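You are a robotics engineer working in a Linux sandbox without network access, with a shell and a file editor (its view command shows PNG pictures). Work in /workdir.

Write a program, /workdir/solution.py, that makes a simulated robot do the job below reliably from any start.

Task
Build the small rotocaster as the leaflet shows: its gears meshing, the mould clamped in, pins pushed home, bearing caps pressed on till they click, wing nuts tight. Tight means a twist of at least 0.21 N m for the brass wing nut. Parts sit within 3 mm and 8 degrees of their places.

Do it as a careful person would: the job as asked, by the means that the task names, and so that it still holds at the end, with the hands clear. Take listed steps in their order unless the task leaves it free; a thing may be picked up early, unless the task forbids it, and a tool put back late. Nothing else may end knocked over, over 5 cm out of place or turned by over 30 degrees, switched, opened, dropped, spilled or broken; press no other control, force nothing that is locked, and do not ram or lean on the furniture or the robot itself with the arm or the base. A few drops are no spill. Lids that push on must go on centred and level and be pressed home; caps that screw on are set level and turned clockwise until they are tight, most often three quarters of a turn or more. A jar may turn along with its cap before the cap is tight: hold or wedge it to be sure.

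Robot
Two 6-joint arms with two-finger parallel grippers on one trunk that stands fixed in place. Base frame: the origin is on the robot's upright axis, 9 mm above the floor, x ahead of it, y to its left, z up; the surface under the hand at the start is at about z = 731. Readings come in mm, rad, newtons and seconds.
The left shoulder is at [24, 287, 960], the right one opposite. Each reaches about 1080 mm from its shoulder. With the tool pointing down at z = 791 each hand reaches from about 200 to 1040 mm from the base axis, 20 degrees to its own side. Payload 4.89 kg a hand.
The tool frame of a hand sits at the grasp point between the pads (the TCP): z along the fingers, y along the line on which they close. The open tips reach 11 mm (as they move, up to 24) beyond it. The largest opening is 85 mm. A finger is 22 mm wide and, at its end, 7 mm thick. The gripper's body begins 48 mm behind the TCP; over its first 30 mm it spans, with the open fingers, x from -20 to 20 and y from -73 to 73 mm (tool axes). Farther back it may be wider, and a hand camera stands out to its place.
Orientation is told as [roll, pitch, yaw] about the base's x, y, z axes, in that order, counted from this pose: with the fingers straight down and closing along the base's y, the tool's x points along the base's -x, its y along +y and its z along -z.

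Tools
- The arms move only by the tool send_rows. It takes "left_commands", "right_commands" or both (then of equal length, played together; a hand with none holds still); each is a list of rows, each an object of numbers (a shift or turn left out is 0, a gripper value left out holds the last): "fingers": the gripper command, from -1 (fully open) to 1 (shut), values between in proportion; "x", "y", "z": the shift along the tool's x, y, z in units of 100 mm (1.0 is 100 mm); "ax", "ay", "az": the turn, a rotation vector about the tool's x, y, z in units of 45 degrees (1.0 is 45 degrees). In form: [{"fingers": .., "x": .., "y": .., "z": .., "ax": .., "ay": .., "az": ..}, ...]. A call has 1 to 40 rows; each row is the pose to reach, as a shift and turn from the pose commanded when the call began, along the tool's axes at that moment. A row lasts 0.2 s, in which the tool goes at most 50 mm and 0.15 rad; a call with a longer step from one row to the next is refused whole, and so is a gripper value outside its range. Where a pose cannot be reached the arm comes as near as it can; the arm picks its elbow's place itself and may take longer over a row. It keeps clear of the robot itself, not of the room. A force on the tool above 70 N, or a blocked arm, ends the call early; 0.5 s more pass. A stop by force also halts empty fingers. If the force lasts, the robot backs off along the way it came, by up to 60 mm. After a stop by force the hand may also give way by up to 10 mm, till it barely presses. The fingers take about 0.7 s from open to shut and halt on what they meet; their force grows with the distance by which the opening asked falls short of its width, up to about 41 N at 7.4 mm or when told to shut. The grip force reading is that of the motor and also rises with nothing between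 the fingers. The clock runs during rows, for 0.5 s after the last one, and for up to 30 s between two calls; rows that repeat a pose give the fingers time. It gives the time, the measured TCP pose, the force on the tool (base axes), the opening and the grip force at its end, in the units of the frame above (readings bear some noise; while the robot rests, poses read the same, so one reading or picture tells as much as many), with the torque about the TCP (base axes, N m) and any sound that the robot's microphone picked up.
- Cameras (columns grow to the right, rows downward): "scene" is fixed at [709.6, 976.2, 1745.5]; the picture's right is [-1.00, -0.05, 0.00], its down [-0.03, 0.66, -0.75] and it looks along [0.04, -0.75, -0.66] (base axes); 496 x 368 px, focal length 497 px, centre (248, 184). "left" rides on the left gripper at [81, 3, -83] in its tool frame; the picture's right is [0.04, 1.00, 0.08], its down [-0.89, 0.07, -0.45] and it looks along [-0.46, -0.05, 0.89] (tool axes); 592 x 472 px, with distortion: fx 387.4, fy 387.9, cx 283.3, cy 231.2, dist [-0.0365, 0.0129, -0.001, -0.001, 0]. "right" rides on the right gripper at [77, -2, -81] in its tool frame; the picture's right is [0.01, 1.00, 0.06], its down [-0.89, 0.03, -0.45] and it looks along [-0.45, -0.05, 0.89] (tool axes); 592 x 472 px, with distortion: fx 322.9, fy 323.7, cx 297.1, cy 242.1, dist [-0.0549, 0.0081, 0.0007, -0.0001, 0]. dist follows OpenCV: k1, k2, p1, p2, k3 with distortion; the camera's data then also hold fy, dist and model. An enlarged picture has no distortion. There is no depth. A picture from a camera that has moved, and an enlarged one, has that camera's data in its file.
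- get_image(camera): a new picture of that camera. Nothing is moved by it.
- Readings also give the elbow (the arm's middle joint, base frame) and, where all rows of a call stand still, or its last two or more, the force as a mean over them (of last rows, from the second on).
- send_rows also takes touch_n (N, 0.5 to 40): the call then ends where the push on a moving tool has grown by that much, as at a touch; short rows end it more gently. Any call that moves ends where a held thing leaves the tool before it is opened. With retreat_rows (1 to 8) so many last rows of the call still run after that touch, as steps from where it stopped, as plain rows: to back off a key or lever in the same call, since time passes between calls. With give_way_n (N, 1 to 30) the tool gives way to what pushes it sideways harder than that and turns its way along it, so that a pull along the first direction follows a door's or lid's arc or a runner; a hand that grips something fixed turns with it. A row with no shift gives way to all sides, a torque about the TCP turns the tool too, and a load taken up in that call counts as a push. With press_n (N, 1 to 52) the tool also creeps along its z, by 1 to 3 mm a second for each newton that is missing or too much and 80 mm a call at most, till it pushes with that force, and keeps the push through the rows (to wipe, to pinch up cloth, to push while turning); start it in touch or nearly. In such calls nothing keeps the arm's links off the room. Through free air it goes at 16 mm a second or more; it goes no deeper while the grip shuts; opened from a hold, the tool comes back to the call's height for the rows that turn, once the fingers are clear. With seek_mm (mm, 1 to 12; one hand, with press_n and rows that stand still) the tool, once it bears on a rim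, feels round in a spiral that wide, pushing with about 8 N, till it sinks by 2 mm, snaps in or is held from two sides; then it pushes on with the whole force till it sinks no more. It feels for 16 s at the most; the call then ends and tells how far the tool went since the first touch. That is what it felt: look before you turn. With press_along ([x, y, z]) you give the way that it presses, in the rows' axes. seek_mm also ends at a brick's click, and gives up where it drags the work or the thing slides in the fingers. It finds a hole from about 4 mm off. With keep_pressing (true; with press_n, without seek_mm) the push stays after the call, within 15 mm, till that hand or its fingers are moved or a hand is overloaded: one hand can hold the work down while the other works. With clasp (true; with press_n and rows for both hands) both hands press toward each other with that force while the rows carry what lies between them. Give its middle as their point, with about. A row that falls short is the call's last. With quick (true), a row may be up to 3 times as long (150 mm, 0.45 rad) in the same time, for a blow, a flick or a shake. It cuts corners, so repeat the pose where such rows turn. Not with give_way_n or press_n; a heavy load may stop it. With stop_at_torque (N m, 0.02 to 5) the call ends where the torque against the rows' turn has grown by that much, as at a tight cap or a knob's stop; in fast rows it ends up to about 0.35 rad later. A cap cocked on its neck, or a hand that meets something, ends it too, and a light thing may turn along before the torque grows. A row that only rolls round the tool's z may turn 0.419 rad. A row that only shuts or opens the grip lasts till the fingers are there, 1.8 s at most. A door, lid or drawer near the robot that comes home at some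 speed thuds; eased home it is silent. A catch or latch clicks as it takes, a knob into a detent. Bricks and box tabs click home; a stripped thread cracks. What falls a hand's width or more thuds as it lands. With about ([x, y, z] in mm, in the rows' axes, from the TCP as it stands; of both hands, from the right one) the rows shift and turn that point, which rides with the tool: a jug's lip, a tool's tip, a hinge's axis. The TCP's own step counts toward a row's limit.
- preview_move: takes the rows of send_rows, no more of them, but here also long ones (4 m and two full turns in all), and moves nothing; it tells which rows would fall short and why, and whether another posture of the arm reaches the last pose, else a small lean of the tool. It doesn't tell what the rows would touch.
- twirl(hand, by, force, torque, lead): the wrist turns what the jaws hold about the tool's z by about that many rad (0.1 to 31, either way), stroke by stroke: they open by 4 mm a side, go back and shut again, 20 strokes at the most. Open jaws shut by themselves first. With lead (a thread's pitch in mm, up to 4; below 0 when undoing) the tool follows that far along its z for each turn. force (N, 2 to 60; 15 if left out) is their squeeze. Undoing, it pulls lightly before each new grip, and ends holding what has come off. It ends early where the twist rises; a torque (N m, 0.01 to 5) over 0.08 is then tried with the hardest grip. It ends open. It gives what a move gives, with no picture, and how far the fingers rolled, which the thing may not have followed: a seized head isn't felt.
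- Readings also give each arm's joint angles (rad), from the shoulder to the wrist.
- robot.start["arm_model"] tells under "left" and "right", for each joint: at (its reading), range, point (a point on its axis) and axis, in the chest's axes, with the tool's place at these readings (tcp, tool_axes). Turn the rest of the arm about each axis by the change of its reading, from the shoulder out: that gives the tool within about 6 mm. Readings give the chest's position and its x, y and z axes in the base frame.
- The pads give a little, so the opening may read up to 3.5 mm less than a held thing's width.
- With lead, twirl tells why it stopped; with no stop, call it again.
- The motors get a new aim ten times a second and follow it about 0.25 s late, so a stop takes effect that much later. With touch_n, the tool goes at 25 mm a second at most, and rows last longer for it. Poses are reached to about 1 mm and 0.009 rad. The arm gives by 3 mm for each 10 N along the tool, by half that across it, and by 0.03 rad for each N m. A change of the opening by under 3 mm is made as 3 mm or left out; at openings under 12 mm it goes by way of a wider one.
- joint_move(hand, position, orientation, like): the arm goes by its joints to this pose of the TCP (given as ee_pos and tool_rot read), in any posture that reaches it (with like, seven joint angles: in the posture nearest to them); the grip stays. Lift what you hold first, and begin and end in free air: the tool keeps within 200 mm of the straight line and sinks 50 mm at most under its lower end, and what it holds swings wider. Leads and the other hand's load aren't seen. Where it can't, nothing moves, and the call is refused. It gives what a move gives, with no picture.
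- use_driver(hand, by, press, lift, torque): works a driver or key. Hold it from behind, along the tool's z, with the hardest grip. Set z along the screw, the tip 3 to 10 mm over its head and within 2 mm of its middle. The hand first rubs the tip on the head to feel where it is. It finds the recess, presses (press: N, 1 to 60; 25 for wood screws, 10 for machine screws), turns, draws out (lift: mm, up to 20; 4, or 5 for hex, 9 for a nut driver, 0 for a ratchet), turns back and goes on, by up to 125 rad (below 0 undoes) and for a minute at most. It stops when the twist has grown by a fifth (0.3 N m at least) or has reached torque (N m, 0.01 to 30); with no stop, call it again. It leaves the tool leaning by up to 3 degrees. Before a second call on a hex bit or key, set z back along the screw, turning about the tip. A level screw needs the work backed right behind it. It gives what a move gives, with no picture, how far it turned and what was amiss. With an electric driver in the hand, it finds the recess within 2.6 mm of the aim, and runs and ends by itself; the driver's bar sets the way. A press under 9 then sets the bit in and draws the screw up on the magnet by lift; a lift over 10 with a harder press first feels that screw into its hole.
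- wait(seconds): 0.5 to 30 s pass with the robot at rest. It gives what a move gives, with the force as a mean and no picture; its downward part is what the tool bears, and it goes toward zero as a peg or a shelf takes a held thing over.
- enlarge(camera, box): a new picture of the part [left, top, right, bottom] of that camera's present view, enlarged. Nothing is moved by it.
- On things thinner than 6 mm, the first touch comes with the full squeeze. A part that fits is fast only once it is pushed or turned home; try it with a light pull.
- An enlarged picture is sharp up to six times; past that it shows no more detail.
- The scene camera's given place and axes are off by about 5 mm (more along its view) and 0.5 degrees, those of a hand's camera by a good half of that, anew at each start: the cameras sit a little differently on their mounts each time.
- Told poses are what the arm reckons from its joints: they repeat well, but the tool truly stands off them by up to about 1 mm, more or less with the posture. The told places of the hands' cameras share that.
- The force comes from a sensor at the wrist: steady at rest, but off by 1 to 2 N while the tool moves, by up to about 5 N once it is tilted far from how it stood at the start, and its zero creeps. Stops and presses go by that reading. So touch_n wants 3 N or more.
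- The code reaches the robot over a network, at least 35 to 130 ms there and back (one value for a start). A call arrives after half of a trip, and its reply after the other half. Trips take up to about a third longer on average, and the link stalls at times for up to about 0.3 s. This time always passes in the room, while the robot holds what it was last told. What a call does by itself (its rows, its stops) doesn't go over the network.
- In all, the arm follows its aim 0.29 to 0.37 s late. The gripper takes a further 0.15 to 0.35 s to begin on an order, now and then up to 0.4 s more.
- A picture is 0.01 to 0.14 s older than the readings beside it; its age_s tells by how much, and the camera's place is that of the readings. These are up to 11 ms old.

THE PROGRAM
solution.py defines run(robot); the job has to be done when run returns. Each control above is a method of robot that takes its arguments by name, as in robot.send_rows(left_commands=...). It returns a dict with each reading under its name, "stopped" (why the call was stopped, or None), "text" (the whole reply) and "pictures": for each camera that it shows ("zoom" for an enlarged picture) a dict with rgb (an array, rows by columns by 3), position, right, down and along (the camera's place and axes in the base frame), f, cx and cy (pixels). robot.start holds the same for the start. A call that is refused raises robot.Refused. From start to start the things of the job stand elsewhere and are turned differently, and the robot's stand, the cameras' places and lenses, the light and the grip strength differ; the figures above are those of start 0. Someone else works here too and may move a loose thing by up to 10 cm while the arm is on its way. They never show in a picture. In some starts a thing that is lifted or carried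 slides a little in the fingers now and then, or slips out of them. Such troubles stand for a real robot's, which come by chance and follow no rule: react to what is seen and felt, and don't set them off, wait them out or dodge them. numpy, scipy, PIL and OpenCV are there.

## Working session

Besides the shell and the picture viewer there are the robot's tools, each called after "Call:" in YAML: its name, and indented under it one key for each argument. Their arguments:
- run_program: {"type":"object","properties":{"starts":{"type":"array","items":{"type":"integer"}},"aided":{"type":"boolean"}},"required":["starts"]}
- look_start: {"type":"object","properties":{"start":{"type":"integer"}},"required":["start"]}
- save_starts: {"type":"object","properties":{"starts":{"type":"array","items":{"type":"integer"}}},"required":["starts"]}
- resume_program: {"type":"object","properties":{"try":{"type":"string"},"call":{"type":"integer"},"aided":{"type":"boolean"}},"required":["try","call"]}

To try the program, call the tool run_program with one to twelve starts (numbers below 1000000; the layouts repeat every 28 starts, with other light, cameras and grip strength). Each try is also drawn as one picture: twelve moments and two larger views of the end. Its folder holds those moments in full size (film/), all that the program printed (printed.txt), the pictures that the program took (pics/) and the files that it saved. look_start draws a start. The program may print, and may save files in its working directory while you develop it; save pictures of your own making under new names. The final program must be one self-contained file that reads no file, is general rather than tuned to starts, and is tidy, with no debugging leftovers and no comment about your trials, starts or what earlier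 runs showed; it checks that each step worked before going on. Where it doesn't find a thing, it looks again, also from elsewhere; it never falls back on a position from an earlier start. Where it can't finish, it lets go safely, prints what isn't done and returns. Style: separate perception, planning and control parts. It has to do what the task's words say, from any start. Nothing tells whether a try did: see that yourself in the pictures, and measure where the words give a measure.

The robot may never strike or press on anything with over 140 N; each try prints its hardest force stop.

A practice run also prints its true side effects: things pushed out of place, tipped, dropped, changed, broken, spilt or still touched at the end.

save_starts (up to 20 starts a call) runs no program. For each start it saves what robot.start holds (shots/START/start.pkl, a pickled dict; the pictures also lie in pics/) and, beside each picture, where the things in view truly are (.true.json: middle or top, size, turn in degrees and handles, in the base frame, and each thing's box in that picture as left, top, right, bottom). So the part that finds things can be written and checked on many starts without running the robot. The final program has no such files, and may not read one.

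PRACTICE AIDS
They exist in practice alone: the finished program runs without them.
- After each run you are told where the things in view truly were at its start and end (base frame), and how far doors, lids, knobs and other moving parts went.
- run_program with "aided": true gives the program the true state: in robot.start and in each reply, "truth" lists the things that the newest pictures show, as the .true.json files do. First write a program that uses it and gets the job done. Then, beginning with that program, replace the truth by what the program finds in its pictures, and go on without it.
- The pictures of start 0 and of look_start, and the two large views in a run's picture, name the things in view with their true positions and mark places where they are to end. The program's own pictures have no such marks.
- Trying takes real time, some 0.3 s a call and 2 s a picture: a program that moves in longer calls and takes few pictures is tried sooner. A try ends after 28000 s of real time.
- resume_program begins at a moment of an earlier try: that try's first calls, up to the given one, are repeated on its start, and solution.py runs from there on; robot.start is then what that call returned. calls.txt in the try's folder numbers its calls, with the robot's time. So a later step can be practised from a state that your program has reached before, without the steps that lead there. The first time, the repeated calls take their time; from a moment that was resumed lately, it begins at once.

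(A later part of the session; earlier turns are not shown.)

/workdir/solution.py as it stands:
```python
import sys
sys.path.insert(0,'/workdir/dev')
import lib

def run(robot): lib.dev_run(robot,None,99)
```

```bash
cd /workdir; wc -l src/*.py; ls runs | tail -20; cat dev/sol.sh
```

```text
    19 src/00_head.py
   293 src/10_geometry.py
   251 src/20_kit.py
    90 src/30_body.py
   229 src/40_views.py
   296 src/45_search.py
   146 src/46_strays.py
   181 src/48_world.py
   162 src/50_planning.py
   336 src/55_grasps.py
    95 src/57_steps.py
   204 src/60_control.py
    95 src/65_looking.py
   289 src/70_skills.py
   101 src/80_job.py
  2787 total
012_start5
013_start5
014_start5
015_start5
016_start5
017_start5
018_start5
019_start5
020_start5
021_start5
022_start1
022_start12
022_start13
022_start20
023_start34
023_start35
023_start36
023_start38
023_start43
023_start56
#!/bin/bash
# usage: sol.sh [stop] [runs/NNN_startX/ckNNNN.pkl] ; freezes a copy of src so that editing can go on
R=None; [ -n "$2" ] && R="'/workdir/$2'"
cat > /workdir/solution.py <<F
import sys
sys.path.insert(0,'/workdir/dev')
import lib
$3
def run(robot): lib.dev_run(robot,$R,${1:-99})
F
```

```bash
cd /workdir; cat src/00_*.py src/10_*.py src/20_*.py
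```

```text
"""Builds the small rotocaster that the leaflet shows.

The file has these parts: geometry, the kit, the robot's body, perception, planning, control and the job.
Lengths are in mm, angles in rad and poses are 4 x 4 matrices.
"""
import copy
import itertools
from contextlib import contextmanager
from dataclasses import dataclass, field, replace
from functools import cached_property, lru_cache, partial

import cv2
import numpy as np
from scipy.optimize import least_squares
from scipy.spatial.transform import Rotation


class Setback(Exception):
    """A step didn't work as planned."""
# ======================================================================================================================
# Geometry
# ======================================================================================================================

X, Y, Z = np.eye(3)
DEG = np.pi / 180
DICE = np.random.default_rng(0)


def dot(a, b):
    return np.einsum("...i,...i->...", a, b)


def cross(a, b):
    return a[..., (1, 2, 0)] * b[..., (2, 0, 1)] - a[..., (2, 0, 1)] * b[..., (1, 2, 0)]


def norm(v):
    return np.sqrt(dot(v, v))


def unit(v):
    return v / np.maximum(norm(v), 1e-9)[..., None]


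def turn(vector):
    return cv2.Rodrigues(np.array(vector, float))[0]


def turns(vectors):
    return Rotation.from_rotvec(vectors.reshape(-1, 3)).as_matrix().reshape(*vectors.shape, 3)


def turn_vector(rotation):
    return Rotation.from_matrix(rotation).as_rotvec()


def pose(position=(0, 0, 0), rotation=None):
    result = np.eye(4)
    result[:3, 3] = position
    if rotation is not None:
        result[:3, :3] = rotation
    return result


def inverse(frame):
    return pose(-frame[:3, :3].T @ frame[:3, 3], frame[:3, :3].T)


def apply(frame, points):
    return np.asarray(points, float) @ frame[:3, :3].T + frame[:3, 3]


def shifted(frame, shift):
    return pose(frame[:3, 3] + shift, frame[:3, :3])


def nudged(frame, step, pivot):
    """The frame turned by step[3:6] about the pivot and shifted by step[:3]."""
    rotation = turn(step[3:6])
    return pose(pivot + step[:3] + rotation @ (frame[:3, 3] - pivot), rotation @ frame[:3, :3])


def difference(a, b, point=(0, 0, 0)):
    """The shift of a point that rides with the frame, and the turn, that lead from b to a."""
    return np.r_[apply(a, point) - apply(b, point), turn_vector(a[:3, :3] @ b[:3, :3].T)]


def between(a, b, share):
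    return nudged(a, share * difference(b, a), a[:3, 3])


def frame_along(axis):
    """Some right-handed axes whose third is the given one."""
    first = unit(cross(np.eye(3)[np.argmax(np.abs(axis), -1) - 1], axis))
    return np.stack([first, cross(axis, first), axis], -1)


@dataclass
class Boxes:
    """Oriented boxes: centres (n, 3), axes (n, 3, 3) and half sizes (n, 3), each grown by a radius (n)."""
    centres: np.ndarray
    axes: np.ndarray
    halves: np.ndarray
    radii: np.ndarray

    @staticmethod
    def of(solids):
        return Boxes(*(np.array([getattr(s, name) for s in solids]) for name in ("centre", "axes", "half")),
                     np.zeros(len(solids)))

    @staticmethod
    def capsules(starts, ends, radii):
        starts, ends = np.array(starts, float), np.array(ends, float)
        return Boxes((starts + ends) / 2, frame_along(unit(ends - starts)), np.outer(norm(ends - starts) / 2, Z),
                     np.array(radii, float))

    @staticmethod
    def join(groups):
        return Boxes(*(np.concatenate([getattr(g, name) for g in groups])
                       for name in ("centres", "axes", "halves", "radii")))

    def moved(self, frame):
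        return Boxes(apply(frame, self.centres), frame[:3, :3] @ self.axes, self.halves, self.radii)

    @property
    def corners(self):
        signs = np.array(list(itertools.product((-1, 1), repeat=3)))
        return self.centres[:, None] + (signs * (self.halves + self.radii[:, None])[:, None]) @ self.axes.mT

    def reach(self, direction):
        """How far the boxes reach along a direction."""
        return np.max(self.centres @ direction + dot(np.abs(direction @ self.axes), self.halves) + self.radii)

    def local(self, points):
        """The points (m, 3) in the axes of each box: (m, n, 3)."""
        flat = points @ self.axes.transpose(1, 0, 2).reshape(3, -1)
        return flat.reshape(len(points), len(self.axes), 3) - np.einsum("ni,nij->nj", self.centres, self.axes)

    def crossings(self, eye, points, margin=0.0):
        """The shares of the way from the eye to each point at which it enters and leaves each box."""
        start = self.local(eye[None])
        way = self.local(points) - start
        way[np.abs(way) < 1e-9] = 1e-9
        halves = np.sign(way) * (self.halves + (self.radii + margin)[:, None])
        near, far = (-halves - start) / way, (halves - start) / way
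        return (np.maximum(np.maximum(near[..., 0], near[..., 1]), near[..., 2]),
                np.minimum(np.minimum(far[..., 0], far[..., 1]), far[..., 2]), start, way)

    def blocks(self, eye, points, margin=0.0):
        near, far, _, _ = self.crossings(eye, points, margin)
        return ((near < far) & (near > 0) & (near < 1)).any(1)

    def gap(self, other, limit=30.0):
        """A lower bound on the distance to other boxes (below zero where they overlap), at most the limit."""
        spans = [np.einsum("nij,nj->ni", np.abs(b.axes), b.halves) + b.radii[:, None] for b in (self, other)]
        offsets = other.centres[None] - self.centres[:, None]
        i, j = np.nonzero((np.abs(offsets) < spans[0][:, None] + spans[1][None] + limit).all(-1))
        if not len(i):
            return limit
        a, b = self.axes[i].transpose(0, 2, 1), other.axes[j].transpose(0, 2, 1)
        crossed = cross(a[:, :, None], b[:, None]).reshape(-1, 9, 3) + 1e-7 * a[:, :1]
        lines = unit(np.concatenate([a, b, crossed, offsets[i, j, None] + 1e-7], 1))
        apart = np.abs(dot(lines, offsets[i, j, None]))
        for boxes, k in ((self, i), (other, j)):
            apart -= dot(np.abs(lines @ boxes.axes[k]), boxes.halves[k, None]) + boxes.radii[k, None]
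        return min(limit, apart.max(1).min())


@dataclass
class Solid:
    """A box, or a rod along its third axis. With no material it is a cut; a rough one has no edges to go by."""
    centre: np.ndarray
    axes: np.ndarray
    half: np.ndarray
    material: str
    rounding: float = 0.0
    is_rod: bool = False
    is_rough: bool = False


def box(xs, ys, zs, material=None, rounding=0.0, rotation=np.eye(3)):
    """A box between the given bounds; a single number is a width about zero."""
    bounds = np.array([(-v / 2, v / 2) if np.isscalar(v) else sorted(v) for v in (xs, ys, zs)], float)
    return Solid(bounds.mean(1), rotation, np.ptp(bounds, axis=1) / 2, material, rounding)


def rod(start, along, length, diameter, material=None, rounding=0.0):
    half = np.array([diameter, diameter, length], float) / 2
    return Solid(np.array(start, float) + along * length / 2, frame_along(along), half, material, rounding, True)


def rough(solid):
    return replace(solid, is_rough=True)


class Shape:
    """A rigid shape made of solids and cuts, with samples of its edges and of its faces."""

    def __init__(self, solids, scale=1.0, spacing=3.0):
        self.solids = [replace(s, centre=s.centre * scale, half=s.half * scale) for s in solids]
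        self.spacing = spacing * scale
        self.all = Boxes.of(self.solids)
        self.boxes = Boxes.of([s for s in self.solids if s.material])
        self.is_rod = np.array([s.is_rod for s in self.solids])
        self.is_cut = np.array([s.material is None for s in self.solids])
        self.high = np.array([self.boxes.reach(axis) for axis in np.eye(3)])
        self.low = -np.array([self.boxes.reach(-axis) for axis in np.eye(3)])
        self.centre = (self.low + self.high) / 2
        self.radius = norm(self.high - self.low) / 2
        self.corners = np.array(list(itertools.product(*zip(self.low, self.high))))
        self.edges = self._sample_edges()
        self.flanks = self._sample_flanks()
        self.faces = self._sample_faces()
        materials, counts = np.unique(self.faces[2], return_counts=True)
        self.material = str(materials[counts.argmax()])

    def contains(self, points, material=None):
        local = np.abs(self.all.local(points))
        halves = self.all.halves + 0.01
        inside = (local < halves).all(-1) & (~self.is_rod | (norm(local[..., :2]) < halves[:, 0]))
        counted = [s.material == material for s in self.solids] if material else ~self.is_cut
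        return inside[:, counted].any(1) & ~inside[:, self.is_cut].any(1)

    def blocks(self, eye, points):
        """For each point, whether the shape lies between it and the eye."""
        near, far, start, way = self.all.crossings(eye, points, 0.02 * self.is_cut)
        if self.is_rod.any():
            s, w = start[:, self.is_rod, :2], way[:, self.is_rod, :2]
            middle, radii = -dot(s, w) / dot(w, w), self.all.halves[self.is_rod, 0]
            chord = np.sqrt(np.maximum(middle ** 2 - (dot(s, s) - radii ** 2) / dot(w, w), 0))
            near[:, self.is_rod] = np.maximum(near[:, self.is_rod], middle - chord)
            far[:, self.is_rod] = np.minimum(far[:, self.is_rod], middle + chord)
        stops = np.where(self.is_cut, far, near) + 1e-6
        ray, solid = np.nonzero((near < far) & (stops > 0) & (stops < 1))
        inside = (near[ray] < stops[ray, solid, None]) & (stops[ray, solid, None] < far[ray])
        blocked = np.zeros(len(points), bool)
        blocked[ray[inside[:, ~self.is_cut].any(1) & ~inside[:, self.is_cut].any(1)]] = True
        return blocked

    def _steps(self, half, spacing):
        count = max(1, round(2 * half / spacing))
        return ((np.arange(count) + 0.5) / count * 2 - 1) * half

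    def _ring(self, solid, spacing):
        count = max(12, round(2 * np.pi * solid.half[0] / spacing))
        angles = (np.arange(count) + 0.5) / count * 2 * np.pi
        return np.c_[np.cos(angles), np.sin(angles)] @ solid.axes.T[:2]

    def _sample_edges(self):
        """Rows of point, the normals of the two faces that meet there, and rounding, on all outward edges."""
        rows = []
        for solid in (s for s in self.solids if not s.is_rough):
            axes = solid.axes.T
            if solid.is_rod:
                for end, out in itertools.product((-1, 1), self._ring(solid, self.spacing / 2)):
                    point = solid.centre + end * solid.half[2] * axes[2] + solid.half[0] * out
                    rows.append(np.r_[point, out, axes[2], solid.rounding])
                continue
            for (i, j, k), a, b in itertools.product(((0, 1, 2), (1, 2, 0), (2, 0, 1)), (-1, 1), (-1, 1)):
                middle = solid.centre + a * solid.half[i] * axes[i] + b * solid.half[j] * axes[j]
                for step in self._steps(solid.half[k] - solid.rounding, min(self.spacing, max(2, solid.half[k] / 2))):
                    rows.append(np.r_[middle + step * axes[k], axes[i], axes[j], solid.rounding])
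        rows = np.array(rows)
        signs = np.array(list(itertools.product((-1, 1), repeat=2)))
        filled = np.array([self.contains(rows[:, :3] + 0.1 * (a * rows[:, 3:6] + b * rows[:, 6:9])) for a, b in signs])
        outward = -signs[filled.argmax(0)]
        rows[:, 3:6] *= outward[:, :1]
        rows[:, 6:9] *= outward[:, 1:]
        return rows[filled.sum(0) == 1]

    def _sample_flanks(self):
        """Rows of point on the axis, axis and signed radius, for the outlines of rods."""
        rows = [np.r_[s.centre + step * s.axes[:, 2], s.axes[:, 2], side * s.half[0]]
                for s in self.solids if s.is_rod and s.material and s.half[2] > 1.5 and not s.is_rough
                for step in self._steps(s.half[2] - s.rounding, min(self.spacing, s.half[2] / 1.5))
                for side in (-1, 1)]
        return np.array(rows).reshape(-1, 7)

    def _sample_faces(self):
        """Points, normals and materials on the outer faces."""
        samples = []
        for solid in (s for s in self.solids if s.material):
            axes, spacing = solid.axes.T, 1.5 * self.spacing
            if solid.is_rod:
                samples += [(solid.centre + step * axes[2] + solid.half[0] * out, out, solid.material)
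                            for out in self._ring(solid, spacing)[::2] for step in self._steps(solid.half[2], spacing)]
                continue
            for (i, j, k), side in itertools.product(((0, 1, 2), (1, 2, 0), (2, 0, 1)), (-1, 1)):
                middle = solid.centre + side * solid.half[k] * axes[k]
                samples += [(middle + a * axes[i] + b * axes[j], side * axes[k], solid.material)
                            for a in self._steps(solid.half[i], spacing) for b in self._steps(solid.half[j], spacing)]
        points, normals, materials = map(np.array, zip(*samples))
        bare = self.contains(points - 0.1 * normals) & ~self.contains(points + 0.1 * normals)
        return points[bare], normals[bare], materials[bare]

    def outline(self, eye):
        """Points, tangents and outward directions of the edges that face an eye given in the shape's frame."""
        points, first, second, rounding = np.split(self.edges, (3, 6, 9), axis=1)
        sight = unit(eye - points)
        facing = np.c_[dot(first, sight), dot(second, sight)]
        tangents = cross(first, second)
        sideways = unit(cross(tangents, sight))
        sideways *= np.sign(dot(sideways, first + second))[:, None]
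        outward = np.where(facing.min(1, keepdims=True) > 0, unit(first + second), sideways)
        points = points + rounding * (outward - first - second)
        keep = (facing.max(1) > 0.05) & (np.abs(dot(tangents, sight)) < 0.95)
        centres, axes, radii = np.split(self.flanks, (3, 6), axis=1)
        across = cross(axes, unit(eye - centres))
        broadside = norm(across) > 0.3
        across = unit(across)
        return (np.r_[points[keep], (centres + radii * across)[broadside]], np.r_[tangents[keep], axes[broadside]],
                np.r_[(outward * (0.15 + rounding * 0.5))[keep], (0.15 * np.sign(radii) * across)[broadside]])
# ======================================================================================================================
# The kit
# ======================================================================================================================
# Each part is drawn as it stands in the machine: x along the base toward the crank, y toward the gears, z up.

SIDES = (1, -1)
HALF_TURN = turn(np.pi * Z)
UPSIDE_DOWN = turn(np.pi * X)


@dataclass
class Pinch:
    """A place where the pads can hold a part.

    It has a middle, a line of closing, a width, a cost for how poor it is, and the least depth of the tips beyond it.
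    """
    point: tuple
    axis: np.ndarray
    width: float
    cost: float = 0.0
    depth: float = -2.5


@dataclass
class Kind:
    """A kind of part.

    Alike lists the turns that leave it the same, and the spacing is that of its edges' samples. Some kinds look the
    same upside down.
    """
    count: int
    solids: list
    pinches: list
    alike: tuple = ()
    spacing: float = 3.0
    hides_its_top: bool = False


def both_sides(make):
    return [item for side in SIDES for item in make(side)]


KIT = {
    "rest": Kind(
        2, [box(18, 156, (0, 108.8), "orange", 1.2)],
        [Pinch((0, y, 96), X, 18, abs(y) / 40) for y in (0, 30, -30, 62, -62)],
        (HALF_TURN,), 6, hides_its_top=True),
    "base": Kind(
        1, [box(340, 190, (0, 20), "pine", 0.8)] + both_sides(lambda s: [
            box((124 * s, 166 * s), 88, (20, 54), "pine", 0.8), box((135.5 * s, 154.5 * s), 57, (20, 54)),
            rod((124 * s, 0, 41), s * X, 42, 9), box((40.5 * s, 59.5 * s), 157, (9, 20)),
            rod((145 * s, 36.3, 54), Z, 0.3, 8, "steel"), rod((145 * s, -36.3, 54), Z, 0.3, 8, "steel")]),
        [Pinch((145, y, 41), X, 42, abs(y) / 60) for y in (0, 30, -30)],
        (HALF_TURN,), 6),
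    "upright": Kind(
        2, [box(18, 56, (0, 116), "pine", 1.2), box(18, 11, (105, 116), None, 1.2), rod((-9, 0, 21.6), X, 18, 9)]
        + both_sides(lambda s: [rod((0, 18 * s, 116), Z, 10, 6, "beech", 1.5)]),
        [Pinch((0, 0, 100), Y, 56), Pinch((0, 0, 94), X, 18, 0.2)]
        + both_sides(lambda s: [Pinch((0, 16 * s, 100), X, 18, 0.6)]),
        (HALF_TURN,)),
    "inner frame": Kind(
        1, [box(140, 108, (0, 12), "beech", 0.8), box(88, 52, (6, 12)),
            rod((0, -54, 12), -Y, 28, 8, "steel"), rod((0, 54, 12), Y, 46.5, 8, "steel"),
            rough(rod((0, 100.5, 12), Y, 5, 13, "brass")), rough(rod((0, 105.5, 12), Y, 2.5, 22, "brass"))]
        + both_sides(lambda s: [
            box(140, (40 * s, 54 * s), (12, 24), "beech", 0.8), box((56 * s, 70 * s), 80, (12, 24), "beech", 0.8),
            rod((0, 54 * s, 12), s * Y, 9, 16, "steel"), rod((0, 47 * s, 24), Z, 47.4, 6, "steel", 1)]),
        both_sides(lambda s: [Pinch((63 * s, 0, 15.5), X, 14), Pinch((0, 47 * s, 52), Y, 6, 3),
                              Pinch((60 * s, 0, 12), Z, 24, 2)]),
        spacing=4),
    "outer frame": Kind(
        1, [box((156, 176), 8, (8, 16), "steel", 0.5), rough(box((-118, -110), (-10, 103), (1.2, 22.8), "black")),
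            rod((-110, 92.7, 12), X, 86, 6, "steel"), rod((-24, 92.7, 12), X, 10, 12, "brass"),
            rough(rod((-14, 92.7, 12), X, 2.5, 22, "brass")), rough(rod((-11.5, 92.7, 12), X, 5, 13, "brass")),
            box((-97, -87), (80, 100), (5, 19), "steel", 0.5), box((-45, -35), (80, 100), (5, 19), "steel", 0.5)]
        + both_sides(lambda s: [
            box(210, (64 * s, 80 * s), (0, 24), "pine", 0.8), box((89 * s, 105 * s), 128, (0, 24), "pine", 0.8),
            box(9, (64 * s, 80 * s), (7.7, 24), None, 0.8), rod((105 * s, 0, 12), s * X, 51, 10, "steel"),
            rod((127 * s, 0, 12), s * X, 8, 18, "steel"), rod((15, 72 * s, 24), Z, 10, 6, "beech", 1.5),
            rod((-15, 72 * s, 24), Z, 10, 6, "beech", 1.5)]),
        [Pinch((14, 72, 12), Y, 16), Pinch((0, -72, 12), Y, 16, 0.3)]
        + both_sides(lambda s: [Pinch((97, 24 * s, 12), X, 16, 2)]),
        spacing=4),
    "mould": Kind(
        1, [box(86, 50, (0, 46), "white", 1), rod((43, 0, 23), X, 8, 17.5, "black", 1)],
        [Pinch((x, 0, 36), Y, 50, abs(x) / 40) for x in (0, 18, -18, 31, -31)]
        + [Pinch((x, 14, 23), Z, 46, 1) for x in (0, -31)],
        hides_its_top=True),
    "clamp bar": Kind(
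        1, [box(20, 120, (0, 12), "beech", 0.8)] + both_sides(lambda s: [rod((0, 47 * s, 0), Z, 12, 7.7)]),
        [Pinch((0, y, 6), X, 20, abs(y) / 30) for y in (0, 25, -25)] + [Pinch((0, 0, 6), Z, 12, 1)],
        (HALF_TURN,), hides_its_top=True),
    "crank": Kind(
        1, [box((0, 22), (-72, 12), 22, "black", 0.8), box((0, 20), 9, 9),
            rod((22, -60, 0), X, 34, 18, "orange", 3)],
        [Pinch((11, -39.5, 0), X, 22), Pinch((36, -60, 0), Y, 18, 1), Pinch((11, -30, 0), Z, 22, 2)]),
    "long cap": Kind(
        2, [box(18, 56, (0, 16), "blue", 0.6)] + both_sides(lambda s: [rod((0, 18 * s, 0), Z, 16, 7)]),
        [Pinch((0, 0, 8), Y, 56), Pinch((0, 0, 8), X, 18, 0.3)],
        (HALF_TURN,), 2, hides_its_top=True),
    "short cap": Kind(
        2, [box(44, 16, (0, 16), "yellow", 0.6)] + both_sides(lambda s: [rod((15 * s, 0, 0), Z, 16, 7)]),
        [Pinch((0, 0, 8), X, 44), Pinch((0, 0, 8), Y, 16, 0.3)],
        (HALF_TURN,), 2, hides_its_top=True),
    "pin": Kind(
        2, [box((0, 26), 18, 18, "red", 2), rod((0, 0, 0), -X, 40, 8, "beech", 2)],
        [Pinch((14, 0, 0), Y, 18), Pinch((-7, 0, 0), X, 66, 3)],
        tuple(turn(k * np.pi / 2 * X) for k in (1, 2, 3)), 2),
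    "wing nut": Kind(
        2, [rod((0, 0, 0), Z, 7, 13.8, "brass", 1), rod((0, 0, 0), Z, 7, 6.6)]
        + both_sides(lambda s: [box((9.3 * s, 14.2 * s), 3.4, (9, 15), "brass", 0.3),
                                rough(box((5.9 * s, 12.3 * s), 3.4, (2, 13), "brass", 0, turn(0.6 * s * Y)))]),
        [Pinch((0, 0, 4), Y, 13.8, 0, 0), Pinch((0, 0, 10), Y, 3.4, 1, 0), Pinch((0, 0, 12), X, 28.4, 3, 0)],
        (HALF_TURN,), 1.2),
}


@lru_cache(maxsize=64)
def shape_of(name, scale):
    return Shape(KIT[name].solids, scale, KIT[name].spacing)


@dataclass(eq=False)
class Part:
    """One part of the kit, where it is believed to be."""
    name: str
    scale: float
    pose: np.ndarray

    @property
    def kind(self):
        return KIT[self.name]

    @property
    def shape(self):
        return shape_of(self.name, round(self.scale, 4))

    @property
    def centre(self):
        return apply(self.pose, self.shape.centre)

    @property
    def corners(self):
        return apply(self.pose, self.shape.corners)

    @property
    def boxes(self):
        return self.shape.boxes.moved(self.pose)

    @property
    def is_upright(self):
        return max(frame[2, 2] for frame in self.same_poses(self.pose)) > 0.98

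    def at(self, frame):
        return replace(self, pose=frame)

    def turned(self, frame, rotation):
        """A pose of the part, turned about the middle of its main solid."""
        middle = self.shape.solids[0].centre
        return frame @ pose(middle - rotation @ middle, rotation)

    def same_poses(self, frame):
        """The poses that are as good as the given one."""
        return [frame] + [self.turned(frame, rotation) for rotation in self.kind.alike]

    def lookalike_poses(self, frame):
        """The poses in which the part looks as it does in the given one."""
        return self.same_poses(frame) + self.same_poses(self.turned(frame, UPSIDE_DOWN)) * self.kind.hides_its_top

    def nearest_pose(self, frames):
        return max(frames, key=lambda frame: np.sum(frame[:3, :3] * self.pose[:3, :3]))

    def blocks(self, eye, points):
        """For each point, whether the part lies between it and the eye."""
        way, middle = points - eye, self.centre - eye
        near = norm(np.clip(way @ middle / dot(way, way), 0, 1)[:, None] * way - middle) < self.shape.radius
        if near.any():
            back = inverse(self.pose)
            near[near] = self.shape.blocks(apply(back, eye), apply(back, points[near]))
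        return near


@dataclass(eq=False)
class Seat:
    """Where a part goes on its host, over what depth it is guided, and along which of its own axes it goes in.

    The nose is the point of the part that goes in first. The backing is the point of the machine, in the base's
    frame, that has to be held against a level push. The play is how far the part may shift and turn once it is home.
    """
    name: str
    host: str
    position: tuple
    depth: float
    way: np.ndarray = field(default_factory=lambda: -Z)
    rotation: np.ndarray = field(default_factory=lambda: np.eye(3))
    nose: tuple = (0, 0, 0)
    backing: tuple = None
    play: tuple = (0.7, 0.7, 0.2, 0.015, 0.015, 0.02)

    def frame(self, host):
        return host.pose @ pose(np.multiply(self.position, host.scale), self.rotation)

    def poses(self, part, host):
        """The poses in which the part may go in; a nut may start at any angle."""
        if self.name == "wing nut":
            return [self.frame(host) @ pose(rotation=turn(angle * DEG * Z)) for angle in range(0, 360, 30)]
        return part.same_poses(self.frame(host))

    def direction(self, host):
        return self.frame(host)[:3, :3] @ self.way

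    def mouth(self, host):
        return apply(self.frame(host), (self.nose - self.way * self.depth) * host.scale)

    def offset(self, part, host):
        """The part's shift and turn from its place, in the seat's axes."""
        frame = self.frame(host)
        nearest = part.at(frame).nearest_pose(part.same_poses(part.pose))
        return difference(inverse(frame) @ nearest, np.eye(4))

    def excess(self, part, host):
        off = self.offset(part, host)
        return off - np.clip(off, np.negative(self.play), self.play)

    def holds(self, part, host, leeway=1.0):
        """Whether the part is home."""
        off = self.excess(part, host) / leeway
        return norm(off[:3]) < 2 and off[:3] @ self.way > -1.3 and norm(off[3:]) < 5 * DEG

    def guides(self, part, host):
        """Whether the part has gone in, at least part of the way."""
        off = self.excess(part, host)
        return (norm(cross(off[:3], self.way)) < 2 + self.depth / 10 and abs(off[:3] @ self.way) < self.depth - 1
                and norm(cross(off[3:], self.way)) < 8 * DEG)


# The leaflet's steps, in its order.
SEATS = [
    *(Seat("upright", "base", (145 * s, 0, 20), 34, play=(0.7, 0.7, 0.1, 0.03, 0.03, 0.02)) for s in SIDES),
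    *(Seat("pin", "base", (166 * s, 0, 41), 40, -X, rotation, (-40, 0, 0), (-166 * s, 0, 41), (0.5, 2, 2, 9, 0.1, 0.1))
      for s, rotation in zip(SIDES, (np.eye(3), HALF_TURN))),
    *(Seat("rest", "base", (50 * s, 0, 9), 11, play=(0.7, 0.7, 0.1, 0.005, 0.06, 0.01)) for s in SIDES),
    Seat("outer frame", "base", (0, 0, 117.5), 16, play=(2.5, 1.5, 0.3, 0.03, 0.003, 0.01)),
    *(Seat("long cap", "upright", (0, 0, 116), 10) for s in SIDES),
    Seat("inner frame", "outer frame", (0, 0, 0), 21, play=(0.7, 1.5, 0.3, 0.005, 0.03, 0.01)),
    *(Seat("short cap", "outer frame", (0, -72 * s, 24), 10) for s in SIDES),
    Seat("mould", "inner frame", (0, 0, 6), 6, play=(1.2, 1.2, 0.1, 0.005, 0.005, 0.03)),
    Seat("clamp bar", "inner frame", (0, 0, 52), 19.4, play=(1, 1, 0.2, 0.02, 0.015, 0.02)),
    *(Seat("wing nut", "inner frame", (0, -47 * s, 64), 7.4, play=(0.3, 0.3, 0.7, 0.01, 0.01, 9)) for s in SIDES),
    Seat("crank", "outer frame", (156.5, 0, 12), 19.5, -X, backing=(-166, 0, 41), play=(0.5, 1, 1, 0.14, 0.04, 0.04)),
]
```

```bash
cd /workdir; cat src/30_*.py src/40_*.py
```

```text
# ======================================================================================================================
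# The robot's body
# ======================================================================================================================

HANDS = {"left": 1, "right": -1}
WIDEST = 85.2
UPPER_ARM, FOREARM, WRIST_OFFSET, WRIST_LINK, HAND_LENGTH = 425, 392, 134, 100, 242
ROLL_LIMIT = 2.97


def tip_reach(width):
    """How far the finger tips reach beyond the TCP at an opening."""
    return np.sqrt(57.5 ** 2 - (width / 2 - 5.6) ** 2) - 33.5


def finger_link(side, start, end, breadth, thickness):
    start, end = (np.array([0, side * y, z]) for y, z in (start, end))
    along = unit(end - start)
    return Solid((start + end) / 2, np.c_[X, cross(along, X), along],
                 np.array([breadth, thickness, norm(end - start) + thickness / 2]) / 2, "black")


@lru_cache(maxsize=None)
def gripper_boxes(width):
    """The gripper at a whole-numbered opening, in the tool's frame."""
    tip, pad = tip_reach(width), width / 2
    knuckle = (57.6 + 0.072 * width, -61 - 0.3 * width)
    return Boxes.of(both_sides(lambda s: [
        box(22, (s * pad, s * (pad + 7.5)), (tip - 37.5, tip)),
        box(15, (s * (pad + 7), s * (pad + 14)), (tip - 42, tip - 5.5)),
        box(27, (s * (pad + 2), s * (pad + 33)), (tip - 57, tip - 41)),
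        finger_link(s, (13.2, -77), (pad + 7.6, tip - 44), 39, 12),
        finger_link(s, (pad + 26.5, tip - 50), knuckle, 27, 12),
        finger_link(s, (30, -84), knuckle, 27, 14)]) + [
        box(40, 48, (-62, -48)), box((-34, 34), 84, (-100, -60)), box(76, 76, (-150, -100)),
        box((-58, -30), 38, (-121, -81)), box((68, 106), 38, (-116, -74)), box((30, 90), 24, (-135, -95))])


def tool_down(position, roll=0.0, pitch=0.0, yaw=0.0):
    """The tool's pose for angles as the robot tells them."""
    return pose(position, turn(yaw * Z) @ turn(pitch * Y) @ turn(roll * X) @ np.diag([-1.0, 1, -1]))


class ArmModel:
    """The kinematics of one arm, with its elbow up. Its methods but links take one pose or an array of them."""

    def __init__(self, hand, start):
        self.side = HANDS[hand]
        self.root = np.add(start["chest position"], start["arm_model"][hand]["point"][0])

    def _wrist(self, position, pointing):
        """The wrist, the arm's heading, its sideways direction and the fifth axis, shortened near the singularity."""
        wrist = position - HAND_LENGTH * pointing - self.root
        swing = np.arcsin(WRIST_OFFSET / np.maximum(norm(wrist[..., :2]), WRIST_OFFSET))
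        angle = (np.arctan2(wrist[..., 1], wrist[..., 0]) + self.side * swing)[..., None]
        ahead, aside = np.cos(angle) * X + np.sin(angle) * Y, np.cos(angle) * Y - np.sin(angle) * X
        return wrist, ahead, aside, cross(pointing, aside)

    def tool(self, position, pointing, roll):
        """The tool's pose that points a given way with a given roll of the last joint."""
        back = -unit(self._wrist(position, pointing)[3])
        return pose(position, np.stack([back, cross(pointing, back), pointing], 1) @ turn(roll * Z))

    def roll(self, tool):
        fifth = self._wrist(tool[..., :3, 3], tool[..., :3, 2])[3]
        return np.arctan2(dot(tool[..., :3, 1], fifth), -dot(tool[..., :3, 0], fifth))

    def slack(self, tool):
        """How much farther the arm could stretch; below zero where it can't take the pose."""
        pointing = tool[..., :3, 2]
        wrist, ahead, _, fifth = self._wrist(tool[..., :3, 3], pointing)
        bend = wrist - WRIST_LINK * unit(fifth)
        span = np.hypot(dot(bend, ahead), bend[..., 2])
        sound = ((norm(fifth) > 0.45) & (dot(unit(fifth), Z) > -0.8) & (pointing[..., 2] < 0.02) & (span > 260)
                 & (dot(bend, ahead) > 130) & (np.abs(self.roll(tool)) < ROLL_LIMIT))
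        return np.where(sound, UPPER_ARM + FOREARM - 6 - span, -np.inf)

    def links(self, tool):
        pointing = tool[:3, 2]
        wrist, ahead, aside, fifth = self._wrist(tool[:3, 3], pointing)
        inward = -self.side * aside
        bend = wrist - WRIST_LINK * unit(fifth) - WRIST_OFFSET * inward
        rise = np.arctan2(bend[2], bend @ ahead) + np.arccos(
            min(1, (UPPER_ARM ** 2 + bend @ bend - FOREARM ** 2) / (2 * UPPER_ARM * norm(bend))))
        elbow = UPPER_ARM * (np.cos(rise) * ahead + np.sin(rise) * Z)
        ends = self.root + np.array([
            (138 * inward, elbow + 138 * inward), (elbow + 160 * inward, elbow), (elbow, bend),
            (bend - 20 * inward, bend + WRIST_OFFSET * inward), (wrist - 125 * unit(fifth), wrist),
            (wrist - 25 * pointing, wrist + 80 * pointing)])
        return Boxes.capsules(ends[:, 0], ends[:, 1], (62, 62, 48, 44, 44, 44))
# ======================================================================================================================
# Perception: pictures, and fitting the parts' edges to them
# ======================================================================================================================

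@dataclass(eq=False)
class Camera:
    """What is learnt of a camera: its shift and turn from its told place, and how it shows white and the table."""
    error: np.ndarray = field(default_factory=lambda: np.zeros(6))
    white: np.ndarray = None
    table: np.ndarray = None

    @property
    def frame(self):
        return pose(self.error[:3], turn(self.error[3:]))


def camera_frame(picture):
    left, _, right = np.linalg.svd(np.c_[picture["right"], picture["down"], picture["along"]])
    return pose(picture["position"], left @ right)


def sample(image, pixels):
    """The image's values at an (n, 2) list of pixels."""
    grid = np.zeros((len(pixels) // 512 + 1, 512, 2), np.float32)
    grid.reshape(-1, 2)[:len(pixels)] = pixels
    values = cv2.remap(image, grid, None, cv2.INTER_LINEAR, borderMode=cv2.BORDER_REPLICATE)
    return values.reshape(-1, *image.shape[2:])[:len(pixels)]


class View:
    """An undistorted picture with its camera's place, and the robot's links that may hide things in it."""

    def __init__(self, picture, camera, screens):
        self.rgb = np.asarray(picture["rgb"], np.uint8)
        self.size = np.array(self.rgb.shape[1::-1])
        self.focal = picture["f"]
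        self.middle = np.array([picture["cx"], picture["cy"]]) - 0.5
        self.told = camera_frame(picture)
        self.camera = camera
        self.screens = screens
        self.likenesses = {}

    @property
    def frame(self):
        return self.told @ self.camera.frame

    @property
    def eye(self):
        return self.frame[:3, 3]

    @cached_property
    def pyramid(self):
        levels = [cv2.GaussianBlur(self.rgb.astype(np.float32), (0, 0), 0.8)]
        for _ in range(3):
            levels.append(cv2.pyrDown(levels[-1]))
        return levels

    def project(self, points):
        local = apply(inverse(self.frame), points)
        return local[..., :2] / np.maximum(local[..., 2:], 1e-3) * self.focal + self.middle

    def rays(self, pixels):
        return np.c_[(pixels - self.middle) / self.focal, np.ones(len(pixels))] @ self.frame[:3, :3].T

    def sees(self, points, parts):
        """For each point, whether it is in the picture and hidden neither by the robot nor by the parts."""
        pixels, eye = self.project(points), self.eye
        seen = ((pixels > 2) & (pixels < self.size - 3)).all(1)
        for screen in [self.screens, *parts]:
            if seen.any():
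                seen[seen] = ~screen.blocks(eye, points[seen])
        return seen


def visible_edges(view, part, parts, floor):
    """Points and tangents, in the part's frame, of the edges that the view shows, but for those on the table."""
    points, tangents, outward = part.shape.outline(apply(inverse(part.pose), view.eye))
    lifted = apply(part.pose, points + outward)
    seen = lifted[:, 2] > (floor + 1.5 if floor else 1.5 - part.boxes.reach(-Z))
    seen[seen] = view.sees(lifted[seen], {part, *parts})
    return points[seen], tangents[seen]


def measure_edges(view, points, tangents, span):
    """Looks up to span mm to each side of the edges for them in the picture.

    Gives, for each, the normal of the plane of sight in which it was found, the way to that plane and a weight.
    """
    eye, pixels = view.eye, view.project(points)
    along = unit(view.project(points + 0.1 * tangents) - pixels)
    across = along[:, ::-1] * (1, -1)
    pixels_per_mm = view.focal / np.median(norm(points - eye))
    reach = max(2.5, span * pixels_per_mm)
    level = int(np.clip(np.log2(reach / 6), 0, 3))
    step = 0.7 * 2 ** level
    offsets = np.arange(-int(reach / step) - 2, int(reach / step) + 3) * step
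    beside = np.array([-1, 0, 1]) * max(0.4 * pixels_per_mm, 1)
    grid = (pixels[:, None, None] + offsets[:, None, None] * across[:, None, None]
            + beside[:, None] * along[:, None, None])
    profiles = sample(view.pyramid[level], grid.reshape(-1, 2) / 2 ** level).reshape(len(points), -1, 3, 3).mean(2)
    slopes = norm(profiles[:, 2:] - profiles[:, :-2])
    peaks = (slopes[:, 1:-1] >= slopes[:, 2:]) & (slopes[:, 1:-1] > slopes[:, :-2])
    offsets, rows = offsets[2:-2], np.arange(len(points))
    best = (peaks * slopes[:, 1:-1] * np.exp(-1.5 * (offsets / reach) ** 2)).argmax(1)
    before, peak, after = (slopes[rows, best + k] for k in range(3))
    found = offsets[best] + step * np.clip(0.5 * (before - after) / np.minimum(before - 2 * peak + after, -1e-6), -1, 1)
    normals = unit(cross(view.rays(pixels + found[:, None] * across), tangents))
    return normals, dot(normals, eye - points), peaks[rows, best] * peak ** 2 / (peak ** 2 + 10.0 ** 2)


class Guess:
    """Parts that move as one, and how far they may be from where they are believed: (x, y, z, turns), along axes."""

    def __init__(self, parts, doubt, axes=np.eye(3)):
        self.parts = parts
        self.start = parts[0].pose
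        spread = np.kron(np.eye(2), axes)
        self.stiffness = spread @ np.diag(1 / np.square(doubt)) @ spread.T
        self.matched, self.sought = 0.0, 0

    @property
    def pivot(self):
        return self.parts[0].centre

    @property
    def moved(self):
        return difference(self.parts[0].pose, self.start, self.parts[0].shape.centre)

    @property
    def agreement(self):
        """The share of the edges in view that were found where the fit puts them."""
        return self.matched / (self.sought + 4)

    def nudge(self, step):
        pivot = self.pivot
        for part in self.parts:
            part.pose = nudged(part.pose, step, pivot)


def fit(guesses, views, parts, spans, floor=None, cameras=None, scale_doubt=1e-9):
    """Moves the guesses till their edges lie on those in the views, looking ever less far for them.

    The parts may hide them. Cameras, given with their doubts, and the kit's scale can be fitted along with them.
    """
    cameras = cameras or {}
    place = {unknown: np.arange(6) + 6 * k for k, unknown in enumerate([*guesses, *cameras])}
    size = 6 * len(place) + 1
    first_errors = {camera: camera.error for camera in cameras}
    for count, span in enumerate(spans):
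        if count % 3 == 0:
            edges = [(guess, part, part.scale, view, *visible_edges(view, part, parts, floor))
                     for guess in guesses for part in guess.parts for view in views]
        matrix, vector = np.zeros((size, size)), np.zeros(size)
        matrix[-1, -1] = scale_doubt ** -2
        for guess in guesses:
            matrix[np.ix_(place[guess], place[guess])] = guess.stiffness
            vector[place[guess]] = -guess.stiffness @ guess.moved
            guess.matched, guess.sought = 0.0, 0
        for camera, doubt in cameras.items():
            matrix[place[camera], place[camera]] = 1 / np.square(doubt)
            vector[place[camera]] = (first_errors[camera] - camera.error) / np.square(doubt)
        for guess, part, scale, view, points, tangents in edges:
            if len(points) < 3:
                continue
            points, frame = apply(part.pose, points * part.scale / scale), view.frame
            normals, gaps, weights = measure_edges(view, points, tangents @ part.pose[:3, :3].T, span)
            slopes = [normals, cross(points - guess.pivot, normals), dot(normals, points - part.pose[:3, 3])[:, None]]
            columns = [*place[guess], size - 1]
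            if view.camera in cameras:
                slopes += [-normals @ frame[:3, :3], -cross(points - frame[:3, 3], normals) @ frame[:3, :3]]
                columns += list(place[view.camera])
            pixel = norm(part.centre - frame[:3, 3]) / view.focal
            guess.matched += np.sum((np.abs(gaps) < 0.3 + 0.6 * pixel) & (weights > 0.15))
            guess.sought += len(gaps)
            noise = np.hypot(span / 3, 0.4 * pixel)
            weights = weights / (1 + (gaps / noise) ** 2) ** 2 / max(noise, 0.4) ** 2
            slopes = np.hstack(slopes)
            matrix[np.ix_(columns, columns)] += slopes.T @ (slopes * weights[:, None])
            vector[columns] += slopes.T @ (weights * gaps)
        step = np.linalg.solve(matrix, vector)
        for guess in guesses:
            guess.nudge(step[place[guess]])
            for part in guess.parts:
                part.scale *= 1 + round(step[-1], 6)
        for camera in cameras:
            camera.error = camera.error + step[place[camera]]


def matched_rays(views):
    """Specks that two views share: the views' numbers (n, 2), the rays in the cameras' axes (n, 2, 3) and colours."""
    finder = cv2.SIFT_create(nfeatures=900, contrastThreshold=0.012)
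    specks = [finder.detectAndCompute(cv2.cvtColor(view.rgb, cv2.COLOR_RGB2GRAY), None) for view in views]
    pixels = [np.array([speck.pt for speck in found]) - 0.25 for found, _ in specks]
    pairs, rays, colours = [], [], []
    for a, b in itertools.combinations([k for k in range(len(views)) if len(pixels[k]) > 5], 2):
        for best, second in cv2.BFMatcher().knnMatch(specks[a][1], specks[b][1], k=2):
            if best.distance < 0.7 * second.distance:
                ends = ((views[a], pixels[a][best.queryIdx]), (views[b], pixels[b][best.trainIdx]))
                pairs.append((a, b))
                rays.append([np.r_[(pixel - view.middle) / view.focal, 1] for view, pixel in ends])
                colours.append(views[a].pyramid[1][int(ends[0][1][1] / 2), int(ends[0][1][0] / 2)])
    return np.array(pairs), unit(np.array(rays)), np.array(colours)


def calibrate(camera, views):
    """Sets the camera's error so that the rays to shared specks meet, and gives the specks' places and colours."""
    views = [view for view in views if view.camera is camera]
    pairs, rays, colours = matched_rays(views)
    told = np.array([view.told for view in views])

    def lines(error):
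        frames = (told @ pose(error[:3], turn(error[3:])))[pairs]
        return frames[..., :3, 3], np.einsum("nkij,nkj->nki", frames[..., :3, :3], rays)

    def misses(error):
        eyes, ways = lines(error)
        across = unit(eyes[:, 0] - eyes[:, 1])
        planes = cross(across[:, None], ways)
        return 400 * dot(planes[:, 0], ways[:, 1]) / norm(planes).mean(1)

    near = np.abs(misses(camera.error)) < 20
    for noise in (6, 2, 0.7, 0.3):
        camera.error = least_squares(lambda error: misses(error)[near], camera.error, loss="cauchy", f_scale=noise,
                                     x_scale=(1, 1, 1, 0.005, 0.005, 0.005)).x
    eyes, ways = lines(camera.error)
    normal = cross(ways[:, 0], ways[:, 1])
    depth = dot(cross(eyes[:, 1] - eyes[:, 0], ways[:, 1]), normal) / dot(normal, normal)
    good = (np.abs(misses(camera.error)) < 1) & (norm(normal) > 0.15)
    return (eyes[:, 0] + depth[:, None] * ways[:, 0])[good], colours[good]
```

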